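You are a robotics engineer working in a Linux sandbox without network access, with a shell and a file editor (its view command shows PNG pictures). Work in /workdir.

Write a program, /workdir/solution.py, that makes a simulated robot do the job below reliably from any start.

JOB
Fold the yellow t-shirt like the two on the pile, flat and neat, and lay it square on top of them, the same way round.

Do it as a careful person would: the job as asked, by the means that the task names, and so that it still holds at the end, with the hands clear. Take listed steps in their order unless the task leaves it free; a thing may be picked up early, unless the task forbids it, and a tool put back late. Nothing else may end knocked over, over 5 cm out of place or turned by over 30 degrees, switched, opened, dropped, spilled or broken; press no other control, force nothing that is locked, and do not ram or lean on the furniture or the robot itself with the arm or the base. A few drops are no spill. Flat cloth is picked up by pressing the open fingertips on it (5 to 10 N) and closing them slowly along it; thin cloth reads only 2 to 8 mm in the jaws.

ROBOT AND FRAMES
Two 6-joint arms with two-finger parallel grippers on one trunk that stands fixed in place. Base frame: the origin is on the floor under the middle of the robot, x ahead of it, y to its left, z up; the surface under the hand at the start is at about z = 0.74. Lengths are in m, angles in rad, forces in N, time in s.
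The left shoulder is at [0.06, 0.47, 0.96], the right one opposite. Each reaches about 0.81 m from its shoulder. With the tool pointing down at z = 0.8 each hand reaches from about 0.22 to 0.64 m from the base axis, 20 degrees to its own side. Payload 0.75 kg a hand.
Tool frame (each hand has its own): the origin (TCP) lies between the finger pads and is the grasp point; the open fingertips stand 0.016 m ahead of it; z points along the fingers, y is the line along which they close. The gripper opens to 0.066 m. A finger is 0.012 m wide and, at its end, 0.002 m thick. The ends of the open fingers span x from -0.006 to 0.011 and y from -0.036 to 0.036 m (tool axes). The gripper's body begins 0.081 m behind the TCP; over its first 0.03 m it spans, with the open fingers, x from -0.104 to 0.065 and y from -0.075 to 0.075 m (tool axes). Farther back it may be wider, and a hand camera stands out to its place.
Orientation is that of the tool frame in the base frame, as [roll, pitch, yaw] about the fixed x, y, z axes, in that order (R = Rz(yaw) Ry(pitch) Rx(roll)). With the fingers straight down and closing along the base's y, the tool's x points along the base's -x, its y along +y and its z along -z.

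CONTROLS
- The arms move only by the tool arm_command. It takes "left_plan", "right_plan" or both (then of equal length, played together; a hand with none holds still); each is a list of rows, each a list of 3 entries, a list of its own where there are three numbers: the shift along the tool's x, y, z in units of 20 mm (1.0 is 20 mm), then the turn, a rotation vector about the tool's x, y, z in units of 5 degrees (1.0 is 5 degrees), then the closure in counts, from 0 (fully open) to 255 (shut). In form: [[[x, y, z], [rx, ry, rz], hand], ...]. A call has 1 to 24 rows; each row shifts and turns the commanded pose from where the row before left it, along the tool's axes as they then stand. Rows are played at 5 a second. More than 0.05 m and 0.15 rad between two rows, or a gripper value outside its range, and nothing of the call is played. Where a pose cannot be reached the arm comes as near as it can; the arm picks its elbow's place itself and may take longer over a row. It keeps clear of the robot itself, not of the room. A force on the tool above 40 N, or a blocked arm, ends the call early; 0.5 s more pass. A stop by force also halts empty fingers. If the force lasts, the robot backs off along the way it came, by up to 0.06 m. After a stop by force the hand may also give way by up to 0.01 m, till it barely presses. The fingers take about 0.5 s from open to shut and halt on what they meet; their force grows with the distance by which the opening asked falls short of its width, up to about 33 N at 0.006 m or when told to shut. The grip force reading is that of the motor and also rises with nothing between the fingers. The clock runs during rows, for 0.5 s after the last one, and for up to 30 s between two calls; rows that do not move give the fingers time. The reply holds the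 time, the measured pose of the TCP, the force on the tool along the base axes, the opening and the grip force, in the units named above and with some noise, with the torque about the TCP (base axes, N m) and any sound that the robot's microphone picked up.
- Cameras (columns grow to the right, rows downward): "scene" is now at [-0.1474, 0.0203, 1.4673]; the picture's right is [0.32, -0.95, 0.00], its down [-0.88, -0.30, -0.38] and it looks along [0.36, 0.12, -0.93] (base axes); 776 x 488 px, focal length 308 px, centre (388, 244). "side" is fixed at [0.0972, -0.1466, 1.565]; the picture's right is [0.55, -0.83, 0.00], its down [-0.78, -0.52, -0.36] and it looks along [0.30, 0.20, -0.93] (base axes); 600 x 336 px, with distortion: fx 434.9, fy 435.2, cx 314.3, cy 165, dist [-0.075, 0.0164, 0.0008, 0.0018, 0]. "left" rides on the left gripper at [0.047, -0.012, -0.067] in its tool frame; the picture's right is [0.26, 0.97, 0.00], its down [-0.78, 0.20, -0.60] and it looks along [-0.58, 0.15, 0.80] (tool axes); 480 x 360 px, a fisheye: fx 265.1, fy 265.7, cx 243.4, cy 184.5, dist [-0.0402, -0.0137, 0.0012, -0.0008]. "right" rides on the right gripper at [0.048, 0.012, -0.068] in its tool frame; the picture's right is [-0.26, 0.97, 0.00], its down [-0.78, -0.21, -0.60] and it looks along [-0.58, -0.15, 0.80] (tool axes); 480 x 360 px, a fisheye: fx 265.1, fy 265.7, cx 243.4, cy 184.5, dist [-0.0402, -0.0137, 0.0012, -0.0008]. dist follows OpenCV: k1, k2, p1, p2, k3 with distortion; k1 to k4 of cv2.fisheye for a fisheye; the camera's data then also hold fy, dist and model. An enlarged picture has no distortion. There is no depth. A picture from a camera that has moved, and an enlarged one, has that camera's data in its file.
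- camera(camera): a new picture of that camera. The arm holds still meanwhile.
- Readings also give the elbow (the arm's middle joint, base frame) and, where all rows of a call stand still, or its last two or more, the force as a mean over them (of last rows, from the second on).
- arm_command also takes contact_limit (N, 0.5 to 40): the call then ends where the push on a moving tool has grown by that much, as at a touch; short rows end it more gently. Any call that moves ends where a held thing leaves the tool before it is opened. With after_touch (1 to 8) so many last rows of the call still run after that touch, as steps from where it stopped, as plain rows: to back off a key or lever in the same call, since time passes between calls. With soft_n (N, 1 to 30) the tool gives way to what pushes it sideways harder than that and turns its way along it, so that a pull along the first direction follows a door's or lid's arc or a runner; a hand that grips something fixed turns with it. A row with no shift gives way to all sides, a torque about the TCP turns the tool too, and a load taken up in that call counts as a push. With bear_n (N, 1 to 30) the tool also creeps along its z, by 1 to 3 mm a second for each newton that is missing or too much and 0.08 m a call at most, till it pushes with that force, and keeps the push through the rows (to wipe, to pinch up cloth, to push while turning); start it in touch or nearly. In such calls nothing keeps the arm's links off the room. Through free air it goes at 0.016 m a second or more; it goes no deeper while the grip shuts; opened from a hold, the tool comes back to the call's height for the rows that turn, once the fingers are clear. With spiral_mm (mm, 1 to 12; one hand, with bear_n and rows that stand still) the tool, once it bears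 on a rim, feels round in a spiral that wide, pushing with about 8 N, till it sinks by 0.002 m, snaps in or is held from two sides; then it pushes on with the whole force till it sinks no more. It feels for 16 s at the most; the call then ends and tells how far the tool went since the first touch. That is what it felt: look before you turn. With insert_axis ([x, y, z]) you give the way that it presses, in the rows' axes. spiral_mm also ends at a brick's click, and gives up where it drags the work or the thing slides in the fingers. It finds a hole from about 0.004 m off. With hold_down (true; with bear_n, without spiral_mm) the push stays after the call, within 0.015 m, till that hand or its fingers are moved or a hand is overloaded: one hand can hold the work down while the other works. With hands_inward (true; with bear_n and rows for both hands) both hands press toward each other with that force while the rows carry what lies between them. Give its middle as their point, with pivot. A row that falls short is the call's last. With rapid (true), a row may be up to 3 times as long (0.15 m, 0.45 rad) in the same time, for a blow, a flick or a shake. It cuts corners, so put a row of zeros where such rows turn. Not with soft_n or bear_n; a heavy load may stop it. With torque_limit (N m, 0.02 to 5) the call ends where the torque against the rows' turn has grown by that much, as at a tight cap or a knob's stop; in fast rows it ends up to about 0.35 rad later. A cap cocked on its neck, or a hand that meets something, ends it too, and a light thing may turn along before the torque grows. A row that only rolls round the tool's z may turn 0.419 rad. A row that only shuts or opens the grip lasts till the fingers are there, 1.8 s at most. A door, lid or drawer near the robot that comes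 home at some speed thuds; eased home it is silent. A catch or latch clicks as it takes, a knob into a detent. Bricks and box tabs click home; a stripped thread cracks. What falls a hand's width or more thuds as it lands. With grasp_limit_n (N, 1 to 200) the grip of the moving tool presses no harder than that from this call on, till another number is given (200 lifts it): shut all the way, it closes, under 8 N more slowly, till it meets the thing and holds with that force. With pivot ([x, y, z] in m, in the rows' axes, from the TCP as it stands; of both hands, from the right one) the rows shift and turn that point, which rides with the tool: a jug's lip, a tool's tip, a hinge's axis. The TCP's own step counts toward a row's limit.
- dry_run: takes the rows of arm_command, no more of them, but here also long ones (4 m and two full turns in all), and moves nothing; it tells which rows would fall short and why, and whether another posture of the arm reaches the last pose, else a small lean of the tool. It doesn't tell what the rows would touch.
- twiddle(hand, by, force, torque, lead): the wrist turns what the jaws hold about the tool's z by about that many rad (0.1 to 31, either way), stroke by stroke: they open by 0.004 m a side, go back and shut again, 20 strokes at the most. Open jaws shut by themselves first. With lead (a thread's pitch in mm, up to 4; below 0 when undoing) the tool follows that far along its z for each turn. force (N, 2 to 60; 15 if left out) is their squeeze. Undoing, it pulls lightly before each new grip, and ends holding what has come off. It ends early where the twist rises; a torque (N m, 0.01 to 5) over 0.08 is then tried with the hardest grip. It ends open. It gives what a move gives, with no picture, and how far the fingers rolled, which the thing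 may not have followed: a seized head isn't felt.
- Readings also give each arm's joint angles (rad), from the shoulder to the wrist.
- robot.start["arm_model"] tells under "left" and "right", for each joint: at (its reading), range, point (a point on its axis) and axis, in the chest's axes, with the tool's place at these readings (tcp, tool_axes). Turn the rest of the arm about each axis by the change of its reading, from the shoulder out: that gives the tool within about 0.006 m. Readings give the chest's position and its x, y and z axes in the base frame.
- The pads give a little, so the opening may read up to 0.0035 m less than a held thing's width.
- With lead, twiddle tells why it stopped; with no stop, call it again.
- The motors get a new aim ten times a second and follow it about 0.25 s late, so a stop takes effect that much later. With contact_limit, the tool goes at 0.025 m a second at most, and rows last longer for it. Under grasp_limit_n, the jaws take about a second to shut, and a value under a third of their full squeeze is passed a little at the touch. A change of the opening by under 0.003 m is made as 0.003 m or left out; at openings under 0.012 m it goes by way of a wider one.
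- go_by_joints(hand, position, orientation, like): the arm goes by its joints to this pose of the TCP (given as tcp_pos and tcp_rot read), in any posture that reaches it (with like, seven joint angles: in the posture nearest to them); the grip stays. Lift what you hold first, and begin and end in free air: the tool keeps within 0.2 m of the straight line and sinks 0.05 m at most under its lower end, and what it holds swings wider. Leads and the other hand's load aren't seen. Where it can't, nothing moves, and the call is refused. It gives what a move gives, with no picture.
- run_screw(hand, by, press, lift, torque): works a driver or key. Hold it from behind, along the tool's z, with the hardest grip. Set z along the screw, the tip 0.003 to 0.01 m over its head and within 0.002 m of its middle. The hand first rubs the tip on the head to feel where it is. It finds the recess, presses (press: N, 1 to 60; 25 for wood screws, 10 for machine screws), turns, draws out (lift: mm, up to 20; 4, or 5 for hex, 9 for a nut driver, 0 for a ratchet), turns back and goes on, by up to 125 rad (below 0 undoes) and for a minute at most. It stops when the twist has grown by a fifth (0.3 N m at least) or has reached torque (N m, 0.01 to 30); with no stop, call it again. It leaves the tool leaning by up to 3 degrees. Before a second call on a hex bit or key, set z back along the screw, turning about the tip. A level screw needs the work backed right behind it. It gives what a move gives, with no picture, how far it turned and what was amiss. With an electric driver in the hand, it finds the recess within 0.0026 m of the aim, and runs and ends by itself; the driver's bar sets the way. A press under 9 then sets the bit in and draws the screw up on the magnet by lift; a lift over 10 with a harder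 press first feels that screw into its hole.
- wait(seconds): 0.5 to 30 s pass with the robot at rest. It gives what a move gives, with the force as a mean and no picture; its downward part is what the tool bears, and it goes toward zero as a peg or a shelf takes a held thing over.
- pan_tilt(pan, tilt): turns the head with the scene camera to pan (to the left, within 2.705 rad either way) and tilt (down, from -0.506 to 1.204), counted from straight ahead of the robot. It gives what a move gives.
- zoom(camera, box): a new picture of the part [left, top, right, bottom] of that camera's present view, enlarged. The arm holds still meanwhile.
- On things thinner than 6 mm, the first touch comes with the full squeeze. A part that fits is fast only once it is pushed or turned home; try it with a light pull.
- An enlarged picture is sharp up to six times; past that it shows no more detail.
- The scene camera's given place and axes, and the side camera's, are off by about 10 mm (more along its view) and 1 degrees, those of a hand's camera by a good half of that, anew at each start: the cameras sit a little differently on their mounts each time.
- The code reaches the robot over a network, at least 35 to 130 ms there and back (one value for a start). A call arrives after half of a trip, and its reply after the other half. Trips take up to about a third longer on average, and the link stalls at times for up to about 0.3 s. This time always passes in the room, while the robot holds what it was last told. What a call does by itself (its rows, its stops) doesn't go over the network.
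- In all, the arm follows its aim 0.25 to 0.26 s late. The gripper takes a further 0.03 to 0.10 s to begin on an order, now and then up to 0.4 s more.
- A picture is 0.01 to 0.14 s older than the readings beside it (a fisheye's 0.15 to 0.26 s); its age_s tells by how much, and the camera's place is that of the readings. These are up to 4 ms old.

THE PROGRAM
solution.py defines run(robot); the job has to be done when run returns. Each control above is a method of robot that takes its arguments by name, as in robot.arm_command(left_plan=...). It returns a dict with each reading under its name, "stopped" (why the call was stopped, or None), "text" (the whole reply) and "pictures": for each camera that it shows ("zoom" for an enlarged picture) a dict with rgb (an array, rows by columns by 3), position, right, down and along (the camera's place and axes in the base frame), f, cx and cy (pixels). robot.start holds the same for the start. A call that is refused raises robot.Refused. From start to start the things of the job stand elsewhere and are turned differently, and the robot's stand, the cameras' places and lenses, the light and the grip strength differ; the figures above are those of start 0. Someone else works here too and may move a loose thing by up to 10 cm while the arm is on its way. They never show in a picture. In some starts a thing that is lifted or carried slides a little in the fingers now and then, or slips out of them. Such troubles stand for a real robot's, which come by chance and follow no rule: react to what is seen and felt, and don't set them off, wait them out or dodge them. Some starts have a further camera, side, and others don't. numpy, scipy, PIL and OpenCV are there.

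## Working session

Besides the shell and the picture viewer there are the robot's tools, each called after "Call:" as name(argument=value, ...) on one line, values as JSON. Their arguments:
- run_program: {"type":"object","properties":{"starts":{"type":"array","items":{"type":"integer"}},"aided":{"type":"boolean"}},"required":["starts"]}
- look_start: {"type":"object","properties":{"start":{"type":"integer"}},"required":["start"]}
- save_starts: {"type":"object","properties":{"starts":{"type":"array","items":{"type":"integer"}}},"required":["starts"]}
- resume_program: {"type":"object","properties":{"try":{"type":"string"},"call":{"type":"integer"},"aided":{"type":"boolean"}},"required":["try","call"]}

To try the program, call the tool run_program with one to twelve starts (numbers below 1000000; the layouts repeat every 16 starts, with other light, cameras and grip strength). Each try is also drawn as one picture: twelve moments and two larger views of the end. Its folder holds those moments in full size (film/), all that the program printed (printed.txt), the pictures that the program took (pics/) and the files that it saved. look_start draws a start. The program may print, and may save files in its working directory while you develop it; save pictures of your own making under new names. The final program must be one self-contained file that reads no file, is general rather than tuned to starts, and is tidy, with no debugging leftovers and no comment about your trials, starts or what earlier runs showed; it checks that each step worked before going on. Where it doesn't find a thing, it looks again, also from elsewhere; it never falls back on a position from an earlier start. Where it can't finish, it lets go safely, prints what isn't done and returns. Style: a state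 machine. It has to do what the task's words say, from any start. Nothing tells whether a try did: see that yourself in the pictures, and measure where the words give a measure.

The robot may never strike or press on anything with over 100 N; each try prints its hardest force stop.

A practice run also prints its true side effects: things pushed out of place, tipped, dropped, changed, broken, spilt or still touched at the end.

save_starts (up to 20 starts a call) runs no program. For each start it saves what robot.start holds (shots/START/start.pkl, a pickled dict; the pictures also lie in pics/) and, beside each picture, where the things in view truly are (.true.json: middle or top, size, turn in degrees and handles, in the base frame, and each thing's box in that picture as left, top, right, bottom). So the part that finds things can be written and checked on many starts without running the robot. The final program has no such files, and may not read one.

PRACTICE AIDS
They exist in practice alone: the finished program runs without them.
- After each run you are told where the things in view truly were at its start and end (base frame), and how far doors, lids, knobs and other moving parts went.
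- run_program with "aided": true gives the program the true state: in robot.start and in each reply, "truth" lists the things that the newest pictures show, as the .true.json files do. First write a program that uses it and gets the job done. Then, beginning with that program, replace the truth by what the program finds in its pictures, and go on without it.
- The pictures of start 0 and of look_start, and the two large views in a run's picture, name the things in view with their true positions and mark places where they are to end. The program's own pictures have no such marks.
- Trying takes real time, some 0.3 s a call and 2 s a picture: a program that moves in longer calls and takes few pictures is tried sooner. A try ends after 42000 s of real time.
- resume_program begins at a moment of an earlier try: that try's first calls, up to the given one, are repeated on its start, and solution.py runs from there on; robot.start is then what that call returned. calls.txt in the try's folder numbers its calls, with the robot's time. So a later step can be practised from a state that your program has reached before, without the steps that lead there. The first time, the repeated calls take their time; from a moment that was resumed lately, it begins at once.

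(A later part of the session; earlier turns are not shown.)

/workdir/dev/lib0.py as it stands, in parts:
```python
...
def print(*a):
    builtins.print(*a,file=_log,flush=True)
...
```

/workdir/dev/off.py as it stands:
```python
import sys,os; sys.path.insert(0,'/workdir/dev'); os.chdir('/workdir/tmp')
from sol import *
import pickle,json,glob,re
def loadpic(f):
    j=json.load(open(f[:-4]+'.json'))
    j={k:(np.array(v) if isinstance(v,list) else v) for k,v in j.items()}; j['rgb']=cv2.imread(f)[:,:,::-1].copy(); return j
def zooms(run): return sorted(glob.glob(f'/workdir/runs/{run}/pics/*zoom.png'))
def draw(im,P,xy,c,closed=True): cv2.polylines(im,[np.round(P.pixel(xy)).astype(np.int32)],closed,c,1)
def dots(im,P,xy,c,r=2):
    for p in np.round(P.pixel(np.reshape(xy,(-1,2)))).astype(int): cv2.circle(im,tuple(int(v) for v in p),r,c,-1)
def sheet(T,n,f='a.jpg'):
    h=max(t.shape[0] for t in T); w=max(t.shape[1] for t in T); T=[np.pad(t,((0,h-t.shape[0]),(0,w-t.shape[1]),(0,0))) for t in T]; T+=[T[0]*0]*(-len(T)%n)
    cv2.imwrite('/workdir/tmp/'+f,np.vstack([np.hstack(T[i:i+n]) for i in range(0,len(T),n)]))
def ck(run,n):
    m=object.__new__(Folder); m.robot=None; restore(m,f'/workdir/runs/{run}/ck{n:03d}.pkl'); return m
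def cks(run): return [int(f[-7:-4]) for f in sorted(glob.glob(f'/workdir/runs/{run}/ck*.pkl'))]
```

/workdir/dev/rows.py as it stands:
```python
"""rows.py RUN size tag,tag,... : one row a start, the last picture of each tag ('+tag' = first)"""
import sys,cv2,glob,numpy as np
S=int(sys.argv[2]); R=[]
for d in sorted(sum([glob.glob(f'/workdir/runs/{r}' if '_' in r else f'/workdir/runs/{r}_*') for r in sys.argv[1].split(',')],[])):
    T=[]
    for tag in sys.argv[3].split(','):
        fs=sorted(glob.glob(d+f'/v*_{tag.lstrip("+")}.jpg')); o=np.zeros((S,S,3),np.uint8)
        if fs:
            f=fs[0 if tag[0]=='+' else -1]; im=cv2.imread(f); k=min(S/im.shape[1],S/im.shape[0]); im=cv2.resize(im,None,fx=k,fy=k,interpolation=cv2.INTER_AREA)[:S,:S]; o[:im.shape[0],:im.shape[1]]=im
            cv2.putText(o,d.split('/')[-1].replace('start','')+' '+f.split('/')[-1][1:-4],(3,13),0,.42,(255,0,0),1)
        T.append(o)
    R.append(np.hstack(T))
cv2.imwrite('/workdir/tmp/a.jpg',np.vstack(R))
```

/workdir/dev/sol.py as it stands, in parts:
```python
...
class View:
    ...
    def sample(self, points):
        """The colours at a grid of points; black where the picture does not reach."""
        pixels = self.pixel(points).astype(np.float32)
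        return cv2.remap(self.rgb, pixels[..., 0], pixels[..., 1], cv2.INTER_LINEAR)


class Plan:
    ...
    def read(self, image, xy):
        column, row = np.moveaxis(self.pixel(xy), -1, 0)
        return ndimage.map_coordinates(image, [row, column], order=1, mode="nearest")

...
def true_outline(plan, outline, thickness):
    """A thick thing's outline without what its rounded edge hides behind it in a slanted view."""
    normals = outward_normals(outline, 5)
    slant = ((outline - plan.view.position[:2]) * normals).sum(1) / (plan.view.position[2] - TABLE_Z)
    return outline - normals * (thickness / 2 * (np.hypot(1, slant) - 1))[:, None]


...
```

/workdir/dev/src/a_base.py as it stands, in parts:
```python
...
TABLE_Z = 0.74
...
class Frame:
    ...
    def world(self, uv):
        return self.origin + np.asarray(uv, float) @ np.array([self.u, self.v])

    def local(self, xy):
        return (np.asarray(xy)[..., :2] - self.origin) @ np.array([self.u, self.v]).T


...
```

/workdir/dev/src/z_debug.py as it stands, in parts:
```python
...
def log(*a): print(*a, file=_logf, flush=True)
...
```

```bash
cd /workdir; python3 dev/rows.py 026_start60,026_start64,026_start66,026_start67,026_start69 300 assess,check_strip,packet,over,laid,check_pile; cp tmp/a.jpg tmp/b.jpg; python3 dev/rows.py 026_start70,026_start72,026_start73,026_start75,026_start79 300 assess,check_strip,packet,over,laid,check_pile; for d in runs/026_*; do echo "== ${d##*/}"; grep "  held\|  strip \[\|RETRY\|result\|TRUE on\|  home\|FAILED" $d/log.txt | cut -c1-200; done
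```

```text
== 026_start60
   RETRY ['right']
   RETRY ['right']
   held [0.059 0.065] [-0.056 -0.056] [0.115 0.121]
   held [0.063 0.078] [-0.066 -0.066] [0.129 0.144]
   strip [0.17  0.392] [0.648 0.094] [-0.999 -0.052] ends 0.018 0.405
   strip [0.17  0.392] [0.648 0.094] [-0.999 -0.052] ends 0.018 0.405
   TRUE on pile: corners [[-92.0, 83.0], [86.0, 81.0], [103.0, -85.0], [-85.0, -95.0]] centre [ -7. -12.] neck [  -1. -118.] own [[-85.0, -95.0], [15.0, -84.0], [61.0, -91.0], [-53.0, -40.0]] top 0.82
   result size [0.043 0.031] off [-0.01  -0.022] turn 1.0 edges 0.040 out 0.008
   TRUE on pile: corners [[-92.0, 83.0], [87.0, 80.0], [102.0, -86.0], [-86.0, -93.0]] centre [ -7. -12.] neck [  -3. -120.] own [[-86.0, -93.0], [16.0, -84.0], [62.0, -91.0], [-55.0, -41.0]] top 0.82
   home [-0.012  0.023] -4.000000000000005
== 026_start64
   held [0.061 0.068] [-0.064 -0.072] [0.125 0.141]
   strip [0.166 0.383] [0.655 0.087] [-1.     0.009] ends 0.021 0.393
   TRUE on pile: corners [[80.0, 94.0], [115.0, -70.0], [-84.0, -89.0], [-85.0, 89.0]] centre [8. 5.] neck [ -5. -92.] own [[-64.0, -85.0], [101.0, -61.0], [43.0, -58.0], [24.0, -35.0]] top 0.816 pile
   result size [0.034 0.02 ] off [ 0.012 -0.006] turn 4.0 edges 0.035 out 0.005
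== 026_start66
   held [0.062 0.065] [-0.07 -0.07] [0.132 0.135]
   strip [0.159 0.367] [0.676 0.124] [-1.    -0.009] ends 0.012 0.374
   result size [0.034 0.01 ] off [-0.01   0.003] turn 5.0 edges 0.034 out 0.006
== 026_start67
   held [0.059 0.064] [-0.056 -0.079] [0.114 0.143]
   strip [0.156 0.372] [0.648 0.094] [-1.     0.009] ends 0.021 0.383
   TRUE on pile: corners [[-85.0, 89.0], [74.0, 91.0], [77.0, -89.0], [-109.0, -75.0]] centre [-7.  8.] neck [-26. -89.] own [[-86.0, -72.0], [54.0, -59.0], [-20.0, -66.0], [27.0, -37.0]] top 0.816 pi
   result size [0.018 0.009] off [-0.005 -0.   ] turn 5.0 edges 0.023 out 0.005
== 026_start69
   held [0.054 0.065] [-0.078 -0.085] [0.132 0.15 ]
   strip [0.166 0.379] [0.622 0.105] [-0.999 -0.035] ends 0.014 0.388
   strip [0.166 0.38 ] [0.623 0.102] [-1.    -0.026] ends 0.014 0.389
   TRUE on pile: corners [[-82.0, 84.0], [85.0, 88.0], [122.0, -85.0], [-90.0, -86.0]] centre [ 9. -2.] neck [   4. -105.] own [[-65.0, -74.0], [96.0, -68.0], [42.0, -81.0], [20.0, -32.0]] top 0.816 p
   result size [0.039 0.009] off [ 0.012 -0.007] turn 2.0 edges 0.034 out 0.008
   TRUE on pile: corners [[-81.0, 86.0], [86.0, 88.0], [121.0, -86.0], [-91.0, -85.0]] centre [10. -2.] neck [   3. -104.] own [[-65.0, -73.0], [95.0, -69.0], [41.0, -82.0], [19.0, -31.0]] top 0.816 p
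   home [-0.018  0.011] -6.500000000000003
== 026_start70
   held [0.058 0.066] [-0.057 -0.081] [0.115 0.146]
   strip [0.159 0.366] [0.647 0.1  ] [-1.    -0.009] ends 0.013 0.372
   TRUE on pile: corners [[79.0, 89.0], [87.0, -94.0], [-94.0, -91.0], [-76.0, 96.0]] centre [-1.  7.] neck [ -13. -102.] own [[-32.0, -53.0], [67.0, -41.0], [-34.0, -50.0], [-5.0, -35.0]] top 0.815 p
   result size [0.016 0.01 ] off [ 0.004 -0.001] turn 4.0 edges 0.020 out 0.006
== 026_start71
   FAILED a hand fell short of its way
   FAILED a hand fell short of its way
   FAILED a hand fell short of its way
   FAILED a hand fell short of its way
   FAILED a hand fell short of its way
   RETRY ['left', 'right']
   FAILED a hand fell short of its way
   FAILED a hand fell short of its way
   FAILED a hand fell short of its way
== 026_start72
   held [0.058 0.064] [-0.043 -0.055] [0.101 0.118]
   held [0.075 0.079] [-0.045 -0.067] [0.12  0.146]
   strip [0.163 0.375] [0.648 0.09 ] [-1.     0.009] ends 0.019 0.388
   result size [0.025 0.007] off [ 0.009 -0.007] turn 0.0 edges 0.022 out 0.010
== 026_start73
   held [0.061 0.066] [-0.045 -0.073] [0.105 0.138]
   held [0.072 0.068] [-0.047 -0.072] [0.119 0.139]
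   strip [0.155 0.37 ] [0.655 0.091] [-1.    -0.009] ends 0.010 0.378
   TRUE on pile: corners [[-74.0, 94.0], [63.0, 99.0], [105.0, -77.0], [-77.0, -90.0]] centre [4. 8.] neck [   6. -100.] own [[-46.0, -62.0], [91.0, -61.0], [-6.0, -62.0], [30.0, -21.0]] top 0.82 pile
   result size [0.024 0.009] off [ 0.014 -0.005] turn 0.0 edges 0.027 out 0.008
== 026_start75
   held [0.059 0.068] [-0.065 -0.079] [0.124 0.147]
   strip [0.156 0.371] [0.636 0.094] [-1.     0.017] ends 0.015 0.384
   strip [0.156 0.371] [0.636 0.094] [-1.     0.017] ends 0.015 0.384
   TRUE on pile: corners [[77.0, 94.0], [90.0, -87.0], [-99.0, -81.0], [-79.0, 95.0]] centre [1. 6.] neck [  15. -103.] own [[-68.0, -65.0], [39.0, -56.0], [-1.0, -63.0], [-4.0, -45.0]] top 0.818 pile
   result size [0.025 0.014] off [-0.002 -0.002] turn -4.0 edges 0.022 out 0.009
   TRUE on pile: corners [[77.0, 95.0], [91.0, -87.0], [-98.0, -81.0], [-79.0, 95.0]] centre [0. 6.] neck [  16. -103.] own [[-67.0, -66.0], [39.0, -55.0], [-0.0, -63.0], [-4.0, -44.0]] top 0.818 pile
   home [0.004 0.01 ] 4.5
== 026_start78
   RETRY ['right']
   RETRY ['right']
   FAILED the right hand holds no cloth
== 026_start79
   held [0.058 0.066] [-0.061 -0.082] [0.119 0.149]
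   strip [0.164 0.372] [0.651 0.103] [-1.  0.] ends 0.018 0.383
   result size [0.025 0.013] off [ 0.003 -0.003] turn 2.0 edges 0.018 out 0.006
```

View /workdir/tmp/b.jpg

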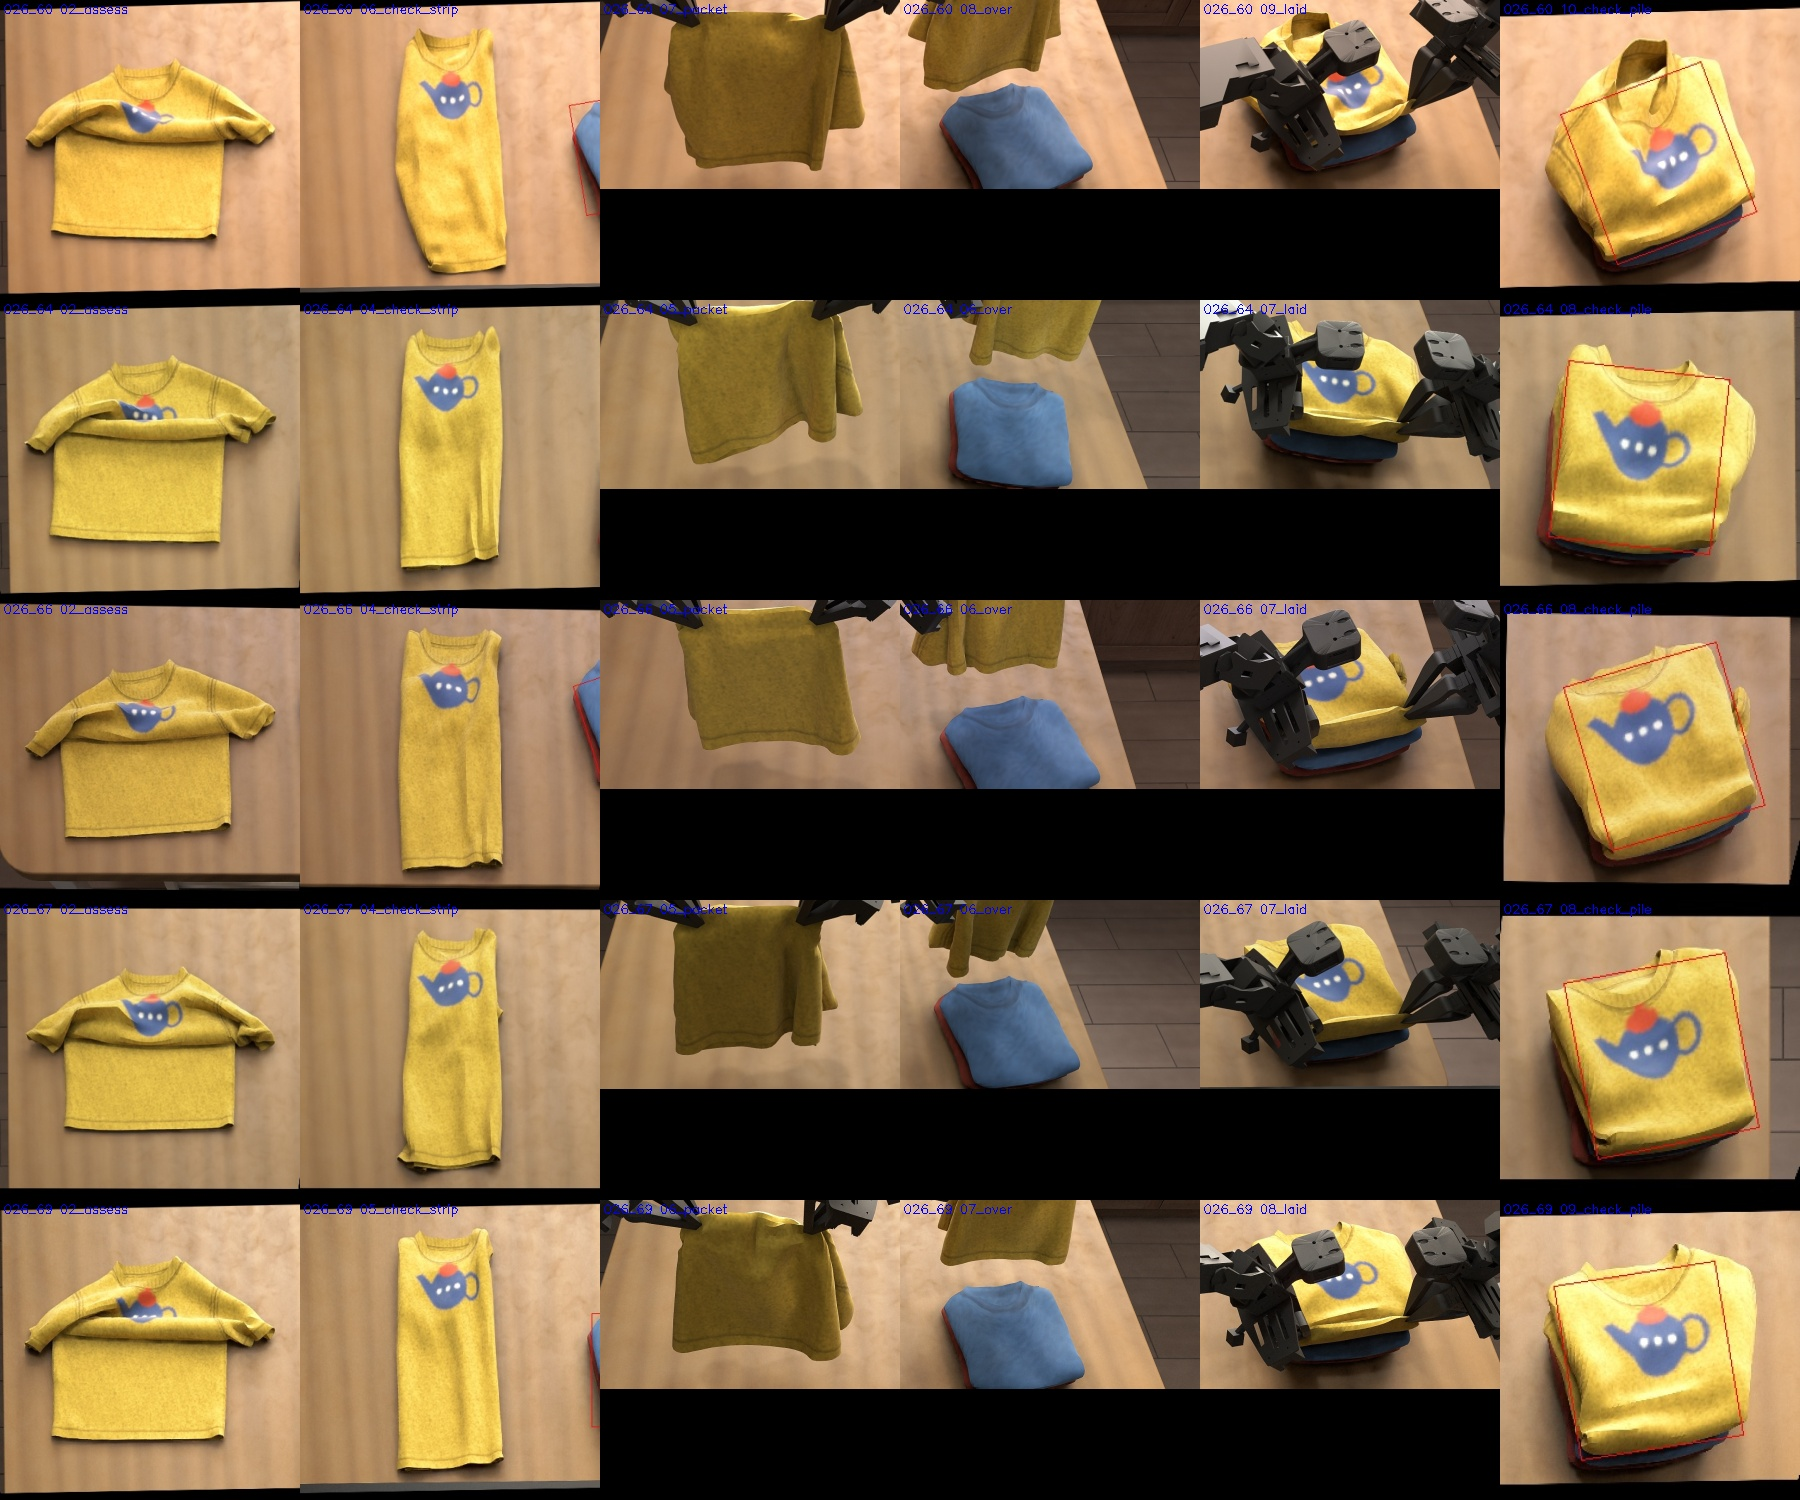

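View /workdir/tmp/a.jpg

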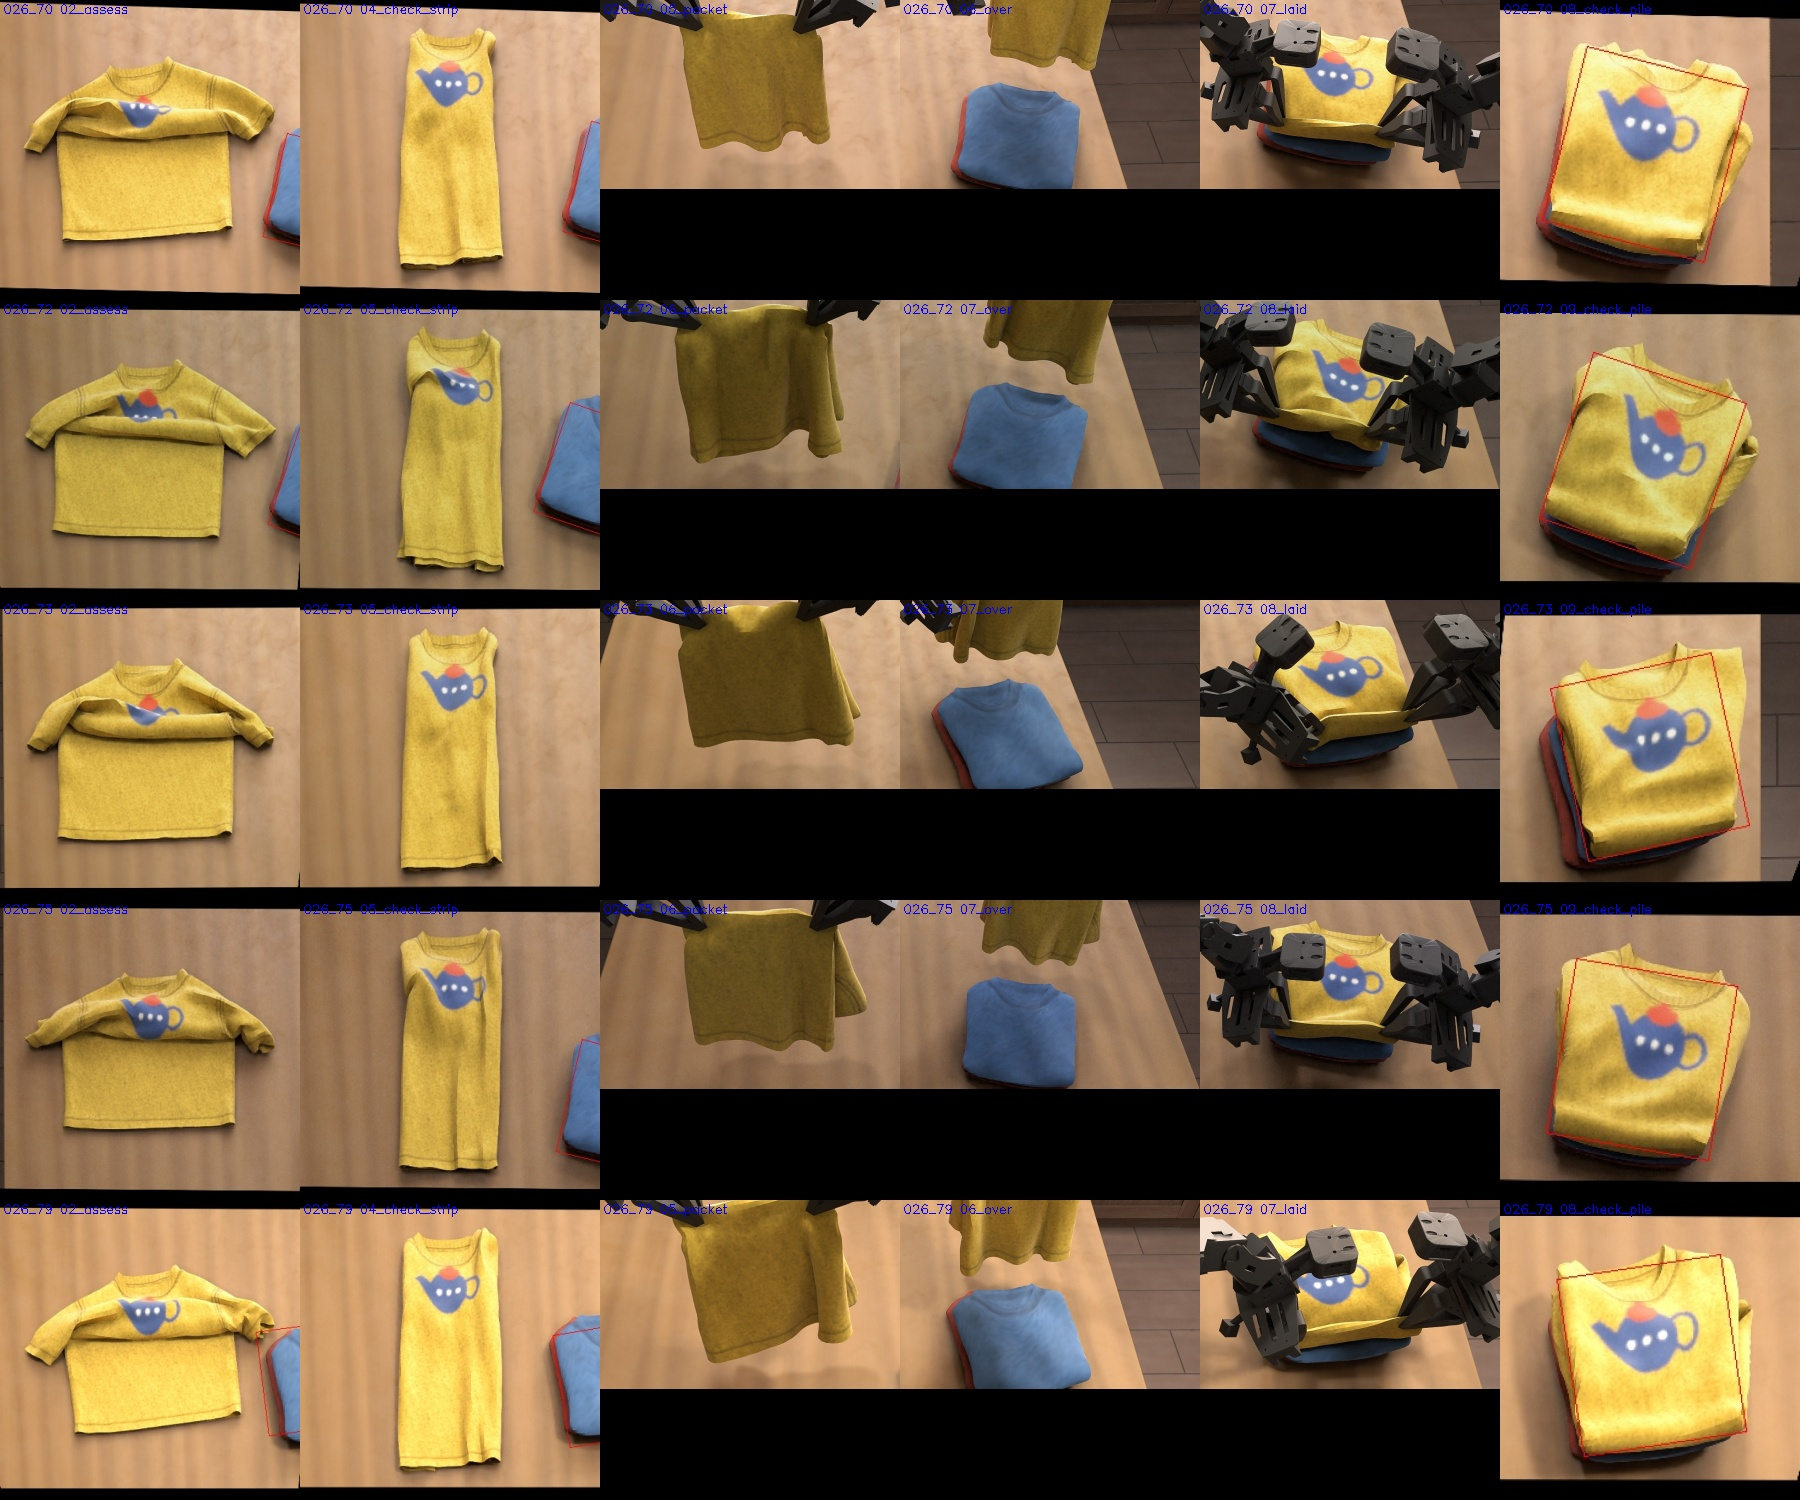

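```bash
cd /workdir; cat > dev/shape.py <<'E'
"""shape.py RUN... : packet outlines in the pile's frame"""
from off import *
T=[]
for r in sys.argv[1:]:
  for d in sorted(glob.glob(f'/workdir/runs/{r}' if '_' in r else f'/workdir/runs/{r}_*')):
    run=d.split('/')[-1]; L=open(d+'/log.txt').read()
    n=re.findall(r'STATE finish call=(\d+)',L); s=re.findall(r'  strip \[([\d.]+)',L)
    if not n or 'STATE check_pile' not in L: continue
    try: m=ck(run,int(n[0]))
    except Exception as e: print(run,e); continue
    o=true_outline(m.shirt.plan,m.shirt.outline,.026); p=m.pile.frame.local(o)*1000
    lo,hi=p.min(0),p.max(0); R=cv2.minAreaRect(p.astype(np.float32)); A=cv2.contourArea(p.astype(np.float32))
    E=[np.array([np.max(sd*p[np.abs(p[:,1]-v)<5,0],initial=0) for v in range(-70,71,10)]) for sd in (-1,1)]
    print(run[:3],run[9:],'strip',s[-1] if s else '',f'u {lo[0]:.0f} {hi[0]:.0f} v {lo[1]:.0f} {hi[1]:.0f} size {hi[0]-lo[0]:.0f}x{hi[1]-lo[1]:.0f} minrect {min(R[1]):.0f}x{max(R[1]):.0f} fill {A/R[1][0]/R[1][1]:.2f} median w {np.median(E[0]+E[1]):.0f} fold w {(E[0]+E[1])[-2]:.0f} out {E[0].max()-np.median(E[0]):.0f} {E[1].max()-np.median(E[1]):.0f}')
    g=np.stack(np.meshgrid(np.arange(-150,150),np.arange(-150,150)),-1)/1000; W=m.pile.frame.world(g)
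    im=np.ascontiguousarray(m.shirt.plan.view.sample(np.dstack([W,np.full((300,300),TABLE_Z+.055)]))[:,:,::-1])
    cv2.rectangle(im,(60,50),(240,249),(0,0,255),1); cv2.rectangle(im,(35,25),(265,274),(255,255,255),1); cv2.putText(im,run.replace('start',''),(3,13),0,.45,(255,0,0),1); T.append(im)
sheet(T,6)
E
python3 dev/shape.py 025 026
```

```text
025 20 strip 0.144 u -105 77 v -94 97 size 182x191 minrect 182x190 fill 0.83 median w 174 fold w 156 out 3 6
025 30 strip 0.147 u -87 87 v -105 87 size 174x192 minrect 174x193 fill 0.85 median w 158 fold w 154 out 10 4
025 45 strip 0.146 u -98 104 v -103 108 size 203x211 minrect 203x206 fill 0.82 median w 188 fold w 165 out 8 10
025 49 strip 0.146 u -77 106 v -98 90 size 183x187 minrect 180x188 fill 0.83 median w 160 fold w 148 out 2 18
025 55 strip 0.153 u -126 100 v -115 93 size 226x208 minrect 212x219 fill 0.80 median w 214 fold w 193 out 12 4
026 60 strip 0.17 u -123 99 v -137 85 size 222x223 minrect 222x223 fill 0.79 median w 208 fold w 193 out 11 4
026 64 strip 0.166 u -96 116 v -109 99 size 212x208 minrect 204x213 fill 0.83 median w 200 fold w 183 out 5 7
026 66 strip 0.159 u -116 95 v -97 99 size 211x196 minrect 192x210 fill 0.83 median w 190 fold w 175 out 8 18
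026 67 strip 0.156 u -105 87 v -104 95 size 192x200 minrect 191x197 fill 0.86 median w 180 fold w 168 out 6 6
026 69 strip 0.166 u -102 118 v -112 91 size 220x203 minrect 201x220 fill 0.83 median w 200 fold w 182 out 12 7
026 70 strip 0.159 u -95 100 v -101 96 size 195x196 minrect 193x195 fill 0.85 median w 176 fold w 165 out 9 9
026 72 strip 0.163 u -94 112 v -112 89 size 206x200 minrect 198x207 fill 0.80 median w 188 fold w 159 out 8 13
026 73 strip 0.155 u -86 113 v -109 93 size 199x201 minrect 198x201 fill 0.84 median w 180 fold w 161 out 2 18
026 75 strip 0.156 u -99 102 v -111 96 size 201x207 minrect 200x204 fill 0.82 median w 183 fold w 165 out 10 7
026 79 strip 0.164 u -96 105 v -104 95 size 201x199 minrect 199x200 fill 0.85 median w 188 fold w 175 out 4 10
```

View /workdir/tmp/a.jpg

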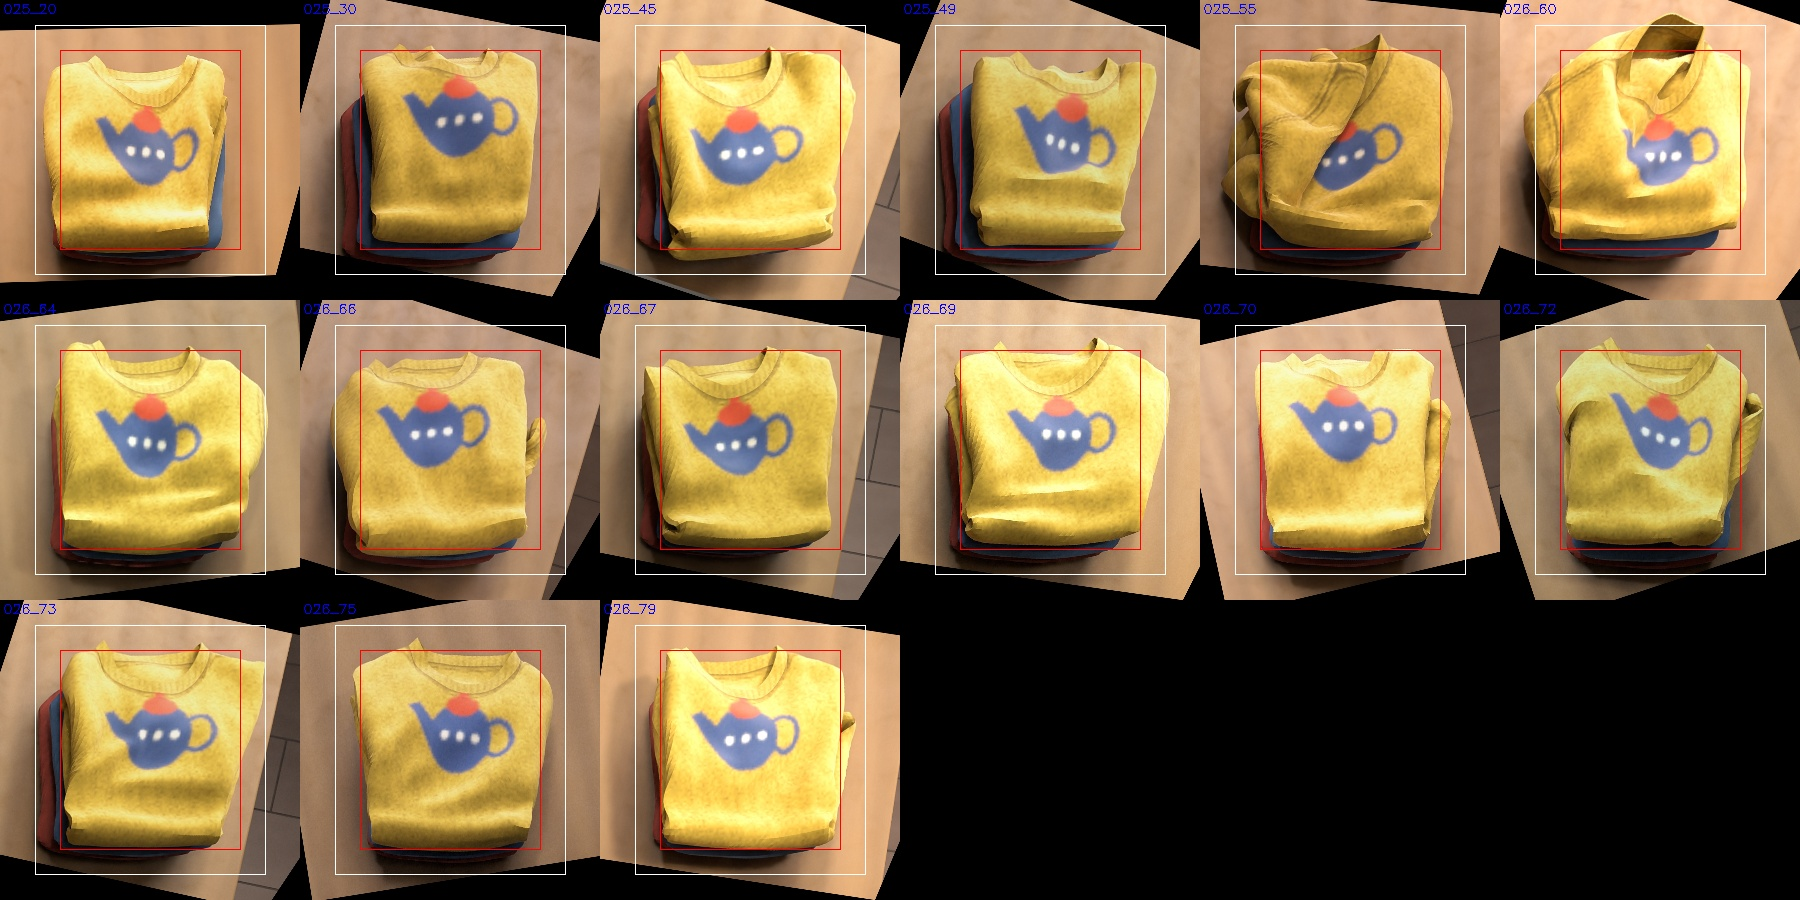

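```bash
cd /workdir; grep -v "truth\|piles\|pile ends" runs/026_start71/log.txt | cut -c1-330 | awk '/STATE hang_by_crease/{p=1} p' | head -40; echo; grep -v "truth\|piles\|pile ends" runs/026_start78/log.txt | cut -c1-230 | sed -n '9,75p'
```

```text
STATE hang_by_crease call=34 t=39.1 real=646
   option 1 right 0.82 0.24 [ 0.64 -0.01] [-0.94   0.342]
   option -1 left 1.19 0.00 [0.65 0.08] [-1.  0.]
   pinch left meet [0.585 0.053] place [0.584 0.047] cost 0.49 fingers [ 0.554 -0.109 -0.825] y [0.193 0.981 0.   ] right meet [0.358 0.083] place [0.359 0.077] cost 0.70 fingers [ 0.555  0.101 -0.825] y [-0.18   0.984 -0.   ]
  . t=43.1 real=657 n=14 l:[0.579 0.049 0.836] lag[-4  2 51] F[-12  13   0] o=42.4 r:[0.357 0.065 0.834] lag[ -2 -13  49] F[ -6 -16   0] o=41.8
   TEXT ['time_s: 43.1', 'right hand out of reach, approached as far as the arm can: row 13 (row 13: the arm would meet the other arm; short by 0.01 m and 0.017 rad)', 'stops so far: 2, the hardest at 50 N']
   FAILED a hand fell short of its way
STATE recover call=35 t=43.1 real=657
STATE release call=35 t=43.1 real=657
  . t=44.4 real=661 n=2 l:[0.578 0.051 0.847] lag[ -1   2 -19] F[-1  0 -5] o=32.4 r:[0.357 0.062 0.836] lag[  0  -3 -27] F[ 0 -4 -3] o=31.8
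   TEXT ['time_s: 44.4', 'right hand out of reach, approached as far as the arm can: row 2 (row 2: the arm would meet the other arm; short by 0.012 m and 0.0 rad)', 'stops so far: 2, the hardest at 50 N']
   FAILED a hand fell short of its way
STATE recover call=36 t=44.4 real=661
STATE release call=36 t=44.4 real=661
  . t=45.4 real=663 n=2 l:[0.578 0.05  0.873] lag[ 0  0 -4] F[ 2 -2 -5] o=32.4 r:[0.356 0.061 0.862] lag[-1 -1 -4] F[ 0  0 -6] o=31.8
STATE assess call=37 t=45.4 real=663
  . t=48.8 real=673 n=14 l:[0.24  0.5   1.002] lag[ 0  0 -8] F[ 0  0 -6] o=32.4 r:[ 0.241 -0.499  1.006] lag[ 1  1 -4] F[-4  2 -5] o=31.8
   hem 0.96 area 0.092 print True frame [ 0.715 -0.024] [-0.998  0.068]
   collar 0.0095 at [0.006 0.074] [-0.998  0.068]
STATE hang_by_crease call=41 t=48.8 real=679
   option 1 right 0.82 0.24 [ 0.64 -0.01] [-0.94   0.342]
   option -1 left 1.16 0.00 [0.65 0.08] [-1.  0.]
   pinch left meet [0.584 0.053] place [0.583 0.047] cost 0.46 fingers [ 0.554 -0.109 -0.825] y [0.192 0.981 0.   ] right meet [0.358 0.083] place [0.359 0.077] cost 0.70 fingers [ 0.555  0.102 -0.825] y [-0.181  0.984  0.   ]
  . t=52.9 real=690 n=14 l:[0.57  0.06  0.853] lag[-12  13  68] F[-11  12   2] o=42.4 r:[0.362 0.069 0.849] lag[ 3 -8 64] F[ -6 -16   1] o=41.8
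   TEXT ['time_s: 52.9', 'left hand out of reach, approached as far as the arm can: row 13 (row 13: the arm would meet the other arm; short by 0.022 m and 0.017 rad)', 'right hand out of reach, approached as far as the arm can: row 13 (row 13: the arm would meet the other arm; short by 0.011 m and 0.017 rad)', 'stops so far: 2, 
   FAILED a hand fell short of its way
STATE recover call=42 t=52.9 real=690
STATE release call=42 t=52.9 real=690
  . t=54.1 real=693 n=2 l:[0.569 0.061 0.861] lag[ -1   2 -22] F[ 1 -1 -6] o=32.4 r:[0.362 0.067 0.858] lag[  0  -2 -21] F[ 1  0 -6] o=31.8
STATE assess call=43 t=54.1 real=693
  . t=57.4 real=702 n=14 l:[0.241 0.497 0.999] lag[  1  -3 -11] F[ 0  1 -5] o=32.4 r:[ 0.229 -0.495  1.   ] lag[-11   5 -10] F[-4  2 -5] o=31.8
   hem 0.96 area 0.092 print True frame [ 0.715 -0.025] [-0.998  0.069]
   collar 0.0095 at [0.005 0.073] [-0.998  0.069]
STATE hang_by_crease call=47 t=57.4 real=705
   option 1 right 0.82 0.24 [ 0.64 -0.01] [-0.94   0.342]
   option -1 left 1.10 0.00 [0.65 0.08] [-1.  0.]
   pinch left meet [0.583 0.055] place [0.582 0.049] cost 0.40 fingers [ 0.554 -0.109 -0.825] y [0.193 0.981 0.   ] right meet [0.358 0.083] place [0.359 0.077] cost 0.70 fingers [ 0.555  0.102 -0.825] y [-0.18   0.984  0.   ]
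  . t=61.7 real=716 n=14 l:[0.583 0.055 0.829] lag[ 1  6 44] F[-12  14   1] o=42.4 r:[0.358 0.07  0.83 ] lag[-1 -7 45] F[ -5 -16   1] o=41.8
   TEXT ['time_s: 61.7', 'right hand out of reach, approached as far as the arm can: row 13 (row 13: the arm would meet the other arm; short by 0.011 m and 0.017 rad)', 'stops so far: 2, the hardest at 50 N']
   FAILED a hand fell short of its way

   upper 0.32
STATE open_heap call=12 t=11.1 real=43
   pinch left meet [0.409 0.062] place [0.403 0.061] cost 0.22 fingers [ 0.05  -0.291 -0.955] y [0.985 0.17  0.   ] right meet [ 0.482 -0.129] place [ 0.487 -0.126] cost 1.53 fingers [ 0.128 -0.152 -0.98 ] y [0.764 0.645 0.   ]
  . t=14.8 real=53 n=12 l:[0.401 0.063 0.788] lag[-2  2  3] F[-7  6  3] o=40.0 r:[ 0.485 -0.126  0.789] lag[-2 -1  4] F[-10  -9   2] o=45.1
  . t=16.4 real=102 n=3 l:[0.404 0.061 0.742] lag[-1  1  4] F[-10  10   9] o=39.7 r:[ 0.488 -0.118  0.759] lag[ 0  7 21] F[-14  -8  23] o=46.4
  . t=18.4 real=198 n=9 l:[0.405 0.058 0.743] lag[ -6  -2 -27] F[ 2 -2  2] o=5.1 r:[ 0.485 -0.125  0.745] lag[  2   4 -25] F[-6 -4  0] o=5.8
   TEXT ['time_s: 18.4', 'stops so far: 1, the hardest at 40 N', 'stopped in row 7 (left hand): the force on the tool passed its limit at 40 N (the readings are from after the stop); the commanded pose is now the measured one']
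  . t=20.9 real=337 n=9 l:[0.406 0.062 0.759] lag[ -4   1 -11] F[ 3 -4 -7] o=2.9 r:[ 0.482 -0.128  0.762] lag[-1  1 -8] F[11 12 -6] o=2.9
STATE spread call=19 t=20.9 real=337
   spot [0.53 0.13] [ 0.996 -0.087]
  . t=22.3 real=385 n=3 l:[0.406 0.064 0.857] lag[ -5   3 -13] F[ 2 -1 -6] o=2.9 r:[ 0.482 -0.129  0.856] lag[ -2   0 -14] F[ 2  1 -5] o=2.9
  . t=26.1 real=511 n=16 l:[0.289 0.272 1.073] lag[-2  0 -7] F[ 0  0 -5] o=2.9 r:[0.271 0.029 1.081] lag[ 1 -3  1] F[ -6 -13  -7] o=2.6
  . t=26.9 real=531 n=1 l:[0.293 0.287 1.079] lag[ 1  1 -1] F[ 7 -4  2] o=2.9 r:[0.27  0.019 1.073] lag[ 1  2 -7] F[ 7 17  7] o=2.6
  . t=27.8 real=550 n=1 l:[0.294 0.302 1.078] lag[ 0  1 -2] F[ 7 -3  2] o=2.9 r:[0.269 0.004 1.073] lag[ 1  2 -7] F[ 8 16  7] o=2.6
  . t=28.6 real=572 n=1 l:[0.296 0.317 1.079] lag[ 0  1 -1] F[ 7 -3  3] o=2.9 r:[ 0.266 -0.01   1.074] lag[ 0  2 -6] F[ 7 15  6] o=2.6
  . t=29.4 real=602 n=1 l:[0.296 0.333 1.08 ] lag[-1  2  0] F[ 7 -3  3] o=2.9 r:[ 0.264 -0.024  1.074] lag[-2  3 -6] F[ 7 14  5] o=2.6
  . t=30.2 real=628 n=1 l:[0.297 0.346 1.079] lag[-1  0 -1] F[ 7 -4  3] o=2.9 r:[ 0.261 -0.039  1.076] lag[-3  4 -4] F[ 6 15  5] o=2.6
   span 0.38645008977823786 0.39
STATE lay_open call=27 t=30.2 real=633
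  . t=33.8 real=735 n=14 l:[0.509 0.322 0.754] lag[-3 -6 -6] F[12 -4 -7] o=2.9 r:[ 0.473 -0.06   0.754] lag[-5  1 -6] F[14 12 -8] o=2.6
  . t=35.6 real=788 n=6 l:[0.507 0.349 0.829] lag[ -7  -3 -11] F[-1  0 -6] o=21.8 r:[ 0.471 -0.087  0.829] lag[ -5  -1 -11] F[ 1  1 -5] o=21.8
STATE assess call=29 t=35.6 real=788
  . t=38.7 real=804 n=12 l:[0.238 0.5   1.006] lag[-2  0 -4] F[3 0 2] o=31.7 r:[ 0.238 -0.499  1.007] lag[-2  1 -3] F[ 2 -2 -4] o=31.7
   hem 0.87 area 0.057 print True frame [0.756 0.05 ] [-0.997  0.074]
   collar 0.0084 at [0.002 0.193] [-0.997  0.074]
   upper 0.56
STATE hang_by_sleeves call=33 t=38.7 real=808
   pinch left meet [0.513 0.256] place [0.493 0.256] cost 0.40 fingers [ 0.105 -0.292 -0.951] y [0.994 0.045 0.095] right meet [ 0.486 -0.1  ] place [ 0.505 -0.104] cost 0.45 fingers [-0.042  0.308 -0.951] y [-0.982  0.162  0.095]
  . t=42.5 real=816 n=12 l:[0.488 0.258 0.786] lag[-5  2  1] F[-6  2  3] o=39.7 r:[ 0.504 -0.105  0.794] lag[-1 -1  9] F[-11  -8   2] o=39.7
  . t=44.1 real=841 n=3 l:[0.494 0.255 0.744] lag[-2  1  4] F[-11   6  11] o=40.3 r:[ 0.506 -0.103  0.748] lag[0 0 8] F[-10  -6   4] o=39.7
  . t=45.7 real=882 n=9 l:[0.5   0.254 0.744] lag[-16  -1 -26] F[ 9 -4  0] o=29.4 r:[ 0.505 -0.103  0.744] lag[ 18  -4 -26] F[-6 -3  0] o=23.7
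   TEXT ['time_s: 45.7', 'stops so far: 2, the hardest at 44 N', 'stopped in row 5 (left hand): the force on the tool passed its limit at 44 N (the readings are from after the stop); the commanded pose is now the measured one']
  . t=48.1 real=946 n=9 l:[0.506 0.257 0.756] lag[-11   2 -14] F[ 0 -1 -6] o=4.2 r:[ 0.487 -0.101  0.762] lag[ 0 -2 -8] F[12  9 -6] o=0.0
   RETRY ['right']
  . t=49.2 real=965 n=1 r:[ 0.486 -0.102  0.762] lag[-1 -3 -8] F[ 8  5 -6] o=40.0
  . t=50.4 real=993 n=3 r:[ 0.503 -0.101  0.746] lag[ 0 -1  6] F[-11  -8   3] o=40.0
  . t=52.8 real=1054 n=9 r:[ 0.483 -0.097  0.761] lag[ 0 -1 -9] F[13  9 -6] o=0.0
   RETRY ['right']
  . t=53.8 real=1078 n=1 r:[ 0.481 -0.098  0.761] lag[-1 -2 -9] F[14 10 -6] o=40.0
  . t=55.1 real=1113 n=3 r:[ 0.499 -0.098  0.746] lag[ 1 -1  6] F[-12  -8   4] o=40.0
  . t=57.6 real=1178 n=9 r:[ 0.479 -0.093  0.762] lag[ 0  0 -8] F[13 10 -6] o=0.0
   FAILED the right hand holds no cloth
STATE recover call=46 t=57.6 real=1178
STATE release call=46 t=57.6 real=1178
  . t=59.6 real=1236 n=2 l:[0.506 0.258 0.788] lag[-10   3 -12] F[ 0  0 -7] o=32.0 r:[ 0.477 -0.096  0.79 ] lag[ -2  -2 -10] F[ 4  2 -6] o=32.0
STATE assess call=47 t=59.6 real=1236
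  . t=62.7 real=1254 n=12 l:[0.236 0.499 1.008] lag[-4 -1 -2] F[ 1  1 -5] o=32.0 r:[ 0.234 -0.501  1.008] lag[-6 -1 -2] F[ 1 -1 -5] o=32.0
   hem 0.87 area 0.058 print True frame [0.756 0.05 ] [-0.997  0.075]
   collar 0.0078 at [0.001 0.195] [-0.997  0.075]
   upper 0.53
STATE hang_by_sleeves call=51 t=62.7 real=1259
   pinch left meet [0.518 0.253] place [0.498 0.251] cost 0.36 fingers [ 0.135 -0.28  -0.951] y [0.984 0.151 0.095] right meet [ 0.473 -0.116] place [ 0.492 -0.118] cost 1.79 fingers [-0.093  0.106 -0.99 ] y [-0.993  0.06   0.099]
  . t=66.6 real=1268 n=12 l:[0.493 0.254 0.785] lag[-5  3  0] F[-7  3  3] o=40.0 r:[ 0.495 -0.118  0.79 ] lag[2 0 5] F[-13  -9   2] o=40.0
  . t=68.3 real=1287 n=3 l:[0.498 0.251 0.744] lag[-4  2  4] F[-7  3  7] o=40.0 r:[ 0.496 -0.116  0.75 ] lag[ 6  2 10] F[1 1 3] o=40.0
  . t=70.7 real=1366 n=9 l:[0.512 0.253 0.759] lag[ -9   1 -11] F[ 6 -3 -7] o=3.5 r:[ 0.472 -0.119  0.76 ] lag[  1  -3 -10] F[13 10 -6] o=1.9
STATE spread call=57 t=70.7 real=1366
   spot [0.53 0.12] [1. 0.]
  . t=72.2 real=1400 n=3 l:[0.512 0.253 0.856] lag[ -9   2 -14] F[ 1  0 -7] o=3.5 r:[ 0.47  -0.12   0.858] lag[ -1  -3 -12] F[ 2  2 -5] o=1.9
  . t=74.5 real=1446 n=8 l:[0.276 0.307 1.077] lag[-4  0 -3] F[ 1 -1 -5] o=3.5 r:[ 0.28  -0.069  1.072] lag[ 0 -2 -8] F[ 1  2 -3] o=1.9
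  . t=75.3 real=1460 n=1 l:[0.278 0.314 1.08 ] lag[-2 -1  0] F[ 4 -3 -2] o=3.5 r:[ 0.28  -0.074  1.076] lag[ 0  1 -4] F[ 6 11  4] o=1.9
   span 0.3883117140559258 0.39
STATE lay_open call=61 t=75.3 real=1464
  . t=78.8 real=1517 n=14 l:[0.489 0.319 0.755] lag[-6  4 -5] F[11 -2 -7] o=3.5 r:[ 0.496 -0.076  0.75 ] lag[  1  -1 -10] F[15 11 -7] o=1.9
  . t=80.9 real=1539 n=6 l:[0.485 0.34  0.832] lag[-10   0  -8] F[ 0 -1 -6] o=22.4 r:[ 0.494 -0.103  0.829] lag[ -1  -3 -11] F[ 1  2 -7] o=22.1
STATE assess call=63 t=80.9 real=1539
  . t=83.9 real=1544 n=12 l:[0.236 0.498 1.011] lag[-4 -2  1] F[ 1 -1 -4] o=32.3 r:[ 0.238 -0.5    1.006] lag[-2  0 -4] F[ 0  0 -4] o=32.0
   hem 0.98 area 0.070 print True frame [0.739 0.13 ] [-0.995  0.097]
```

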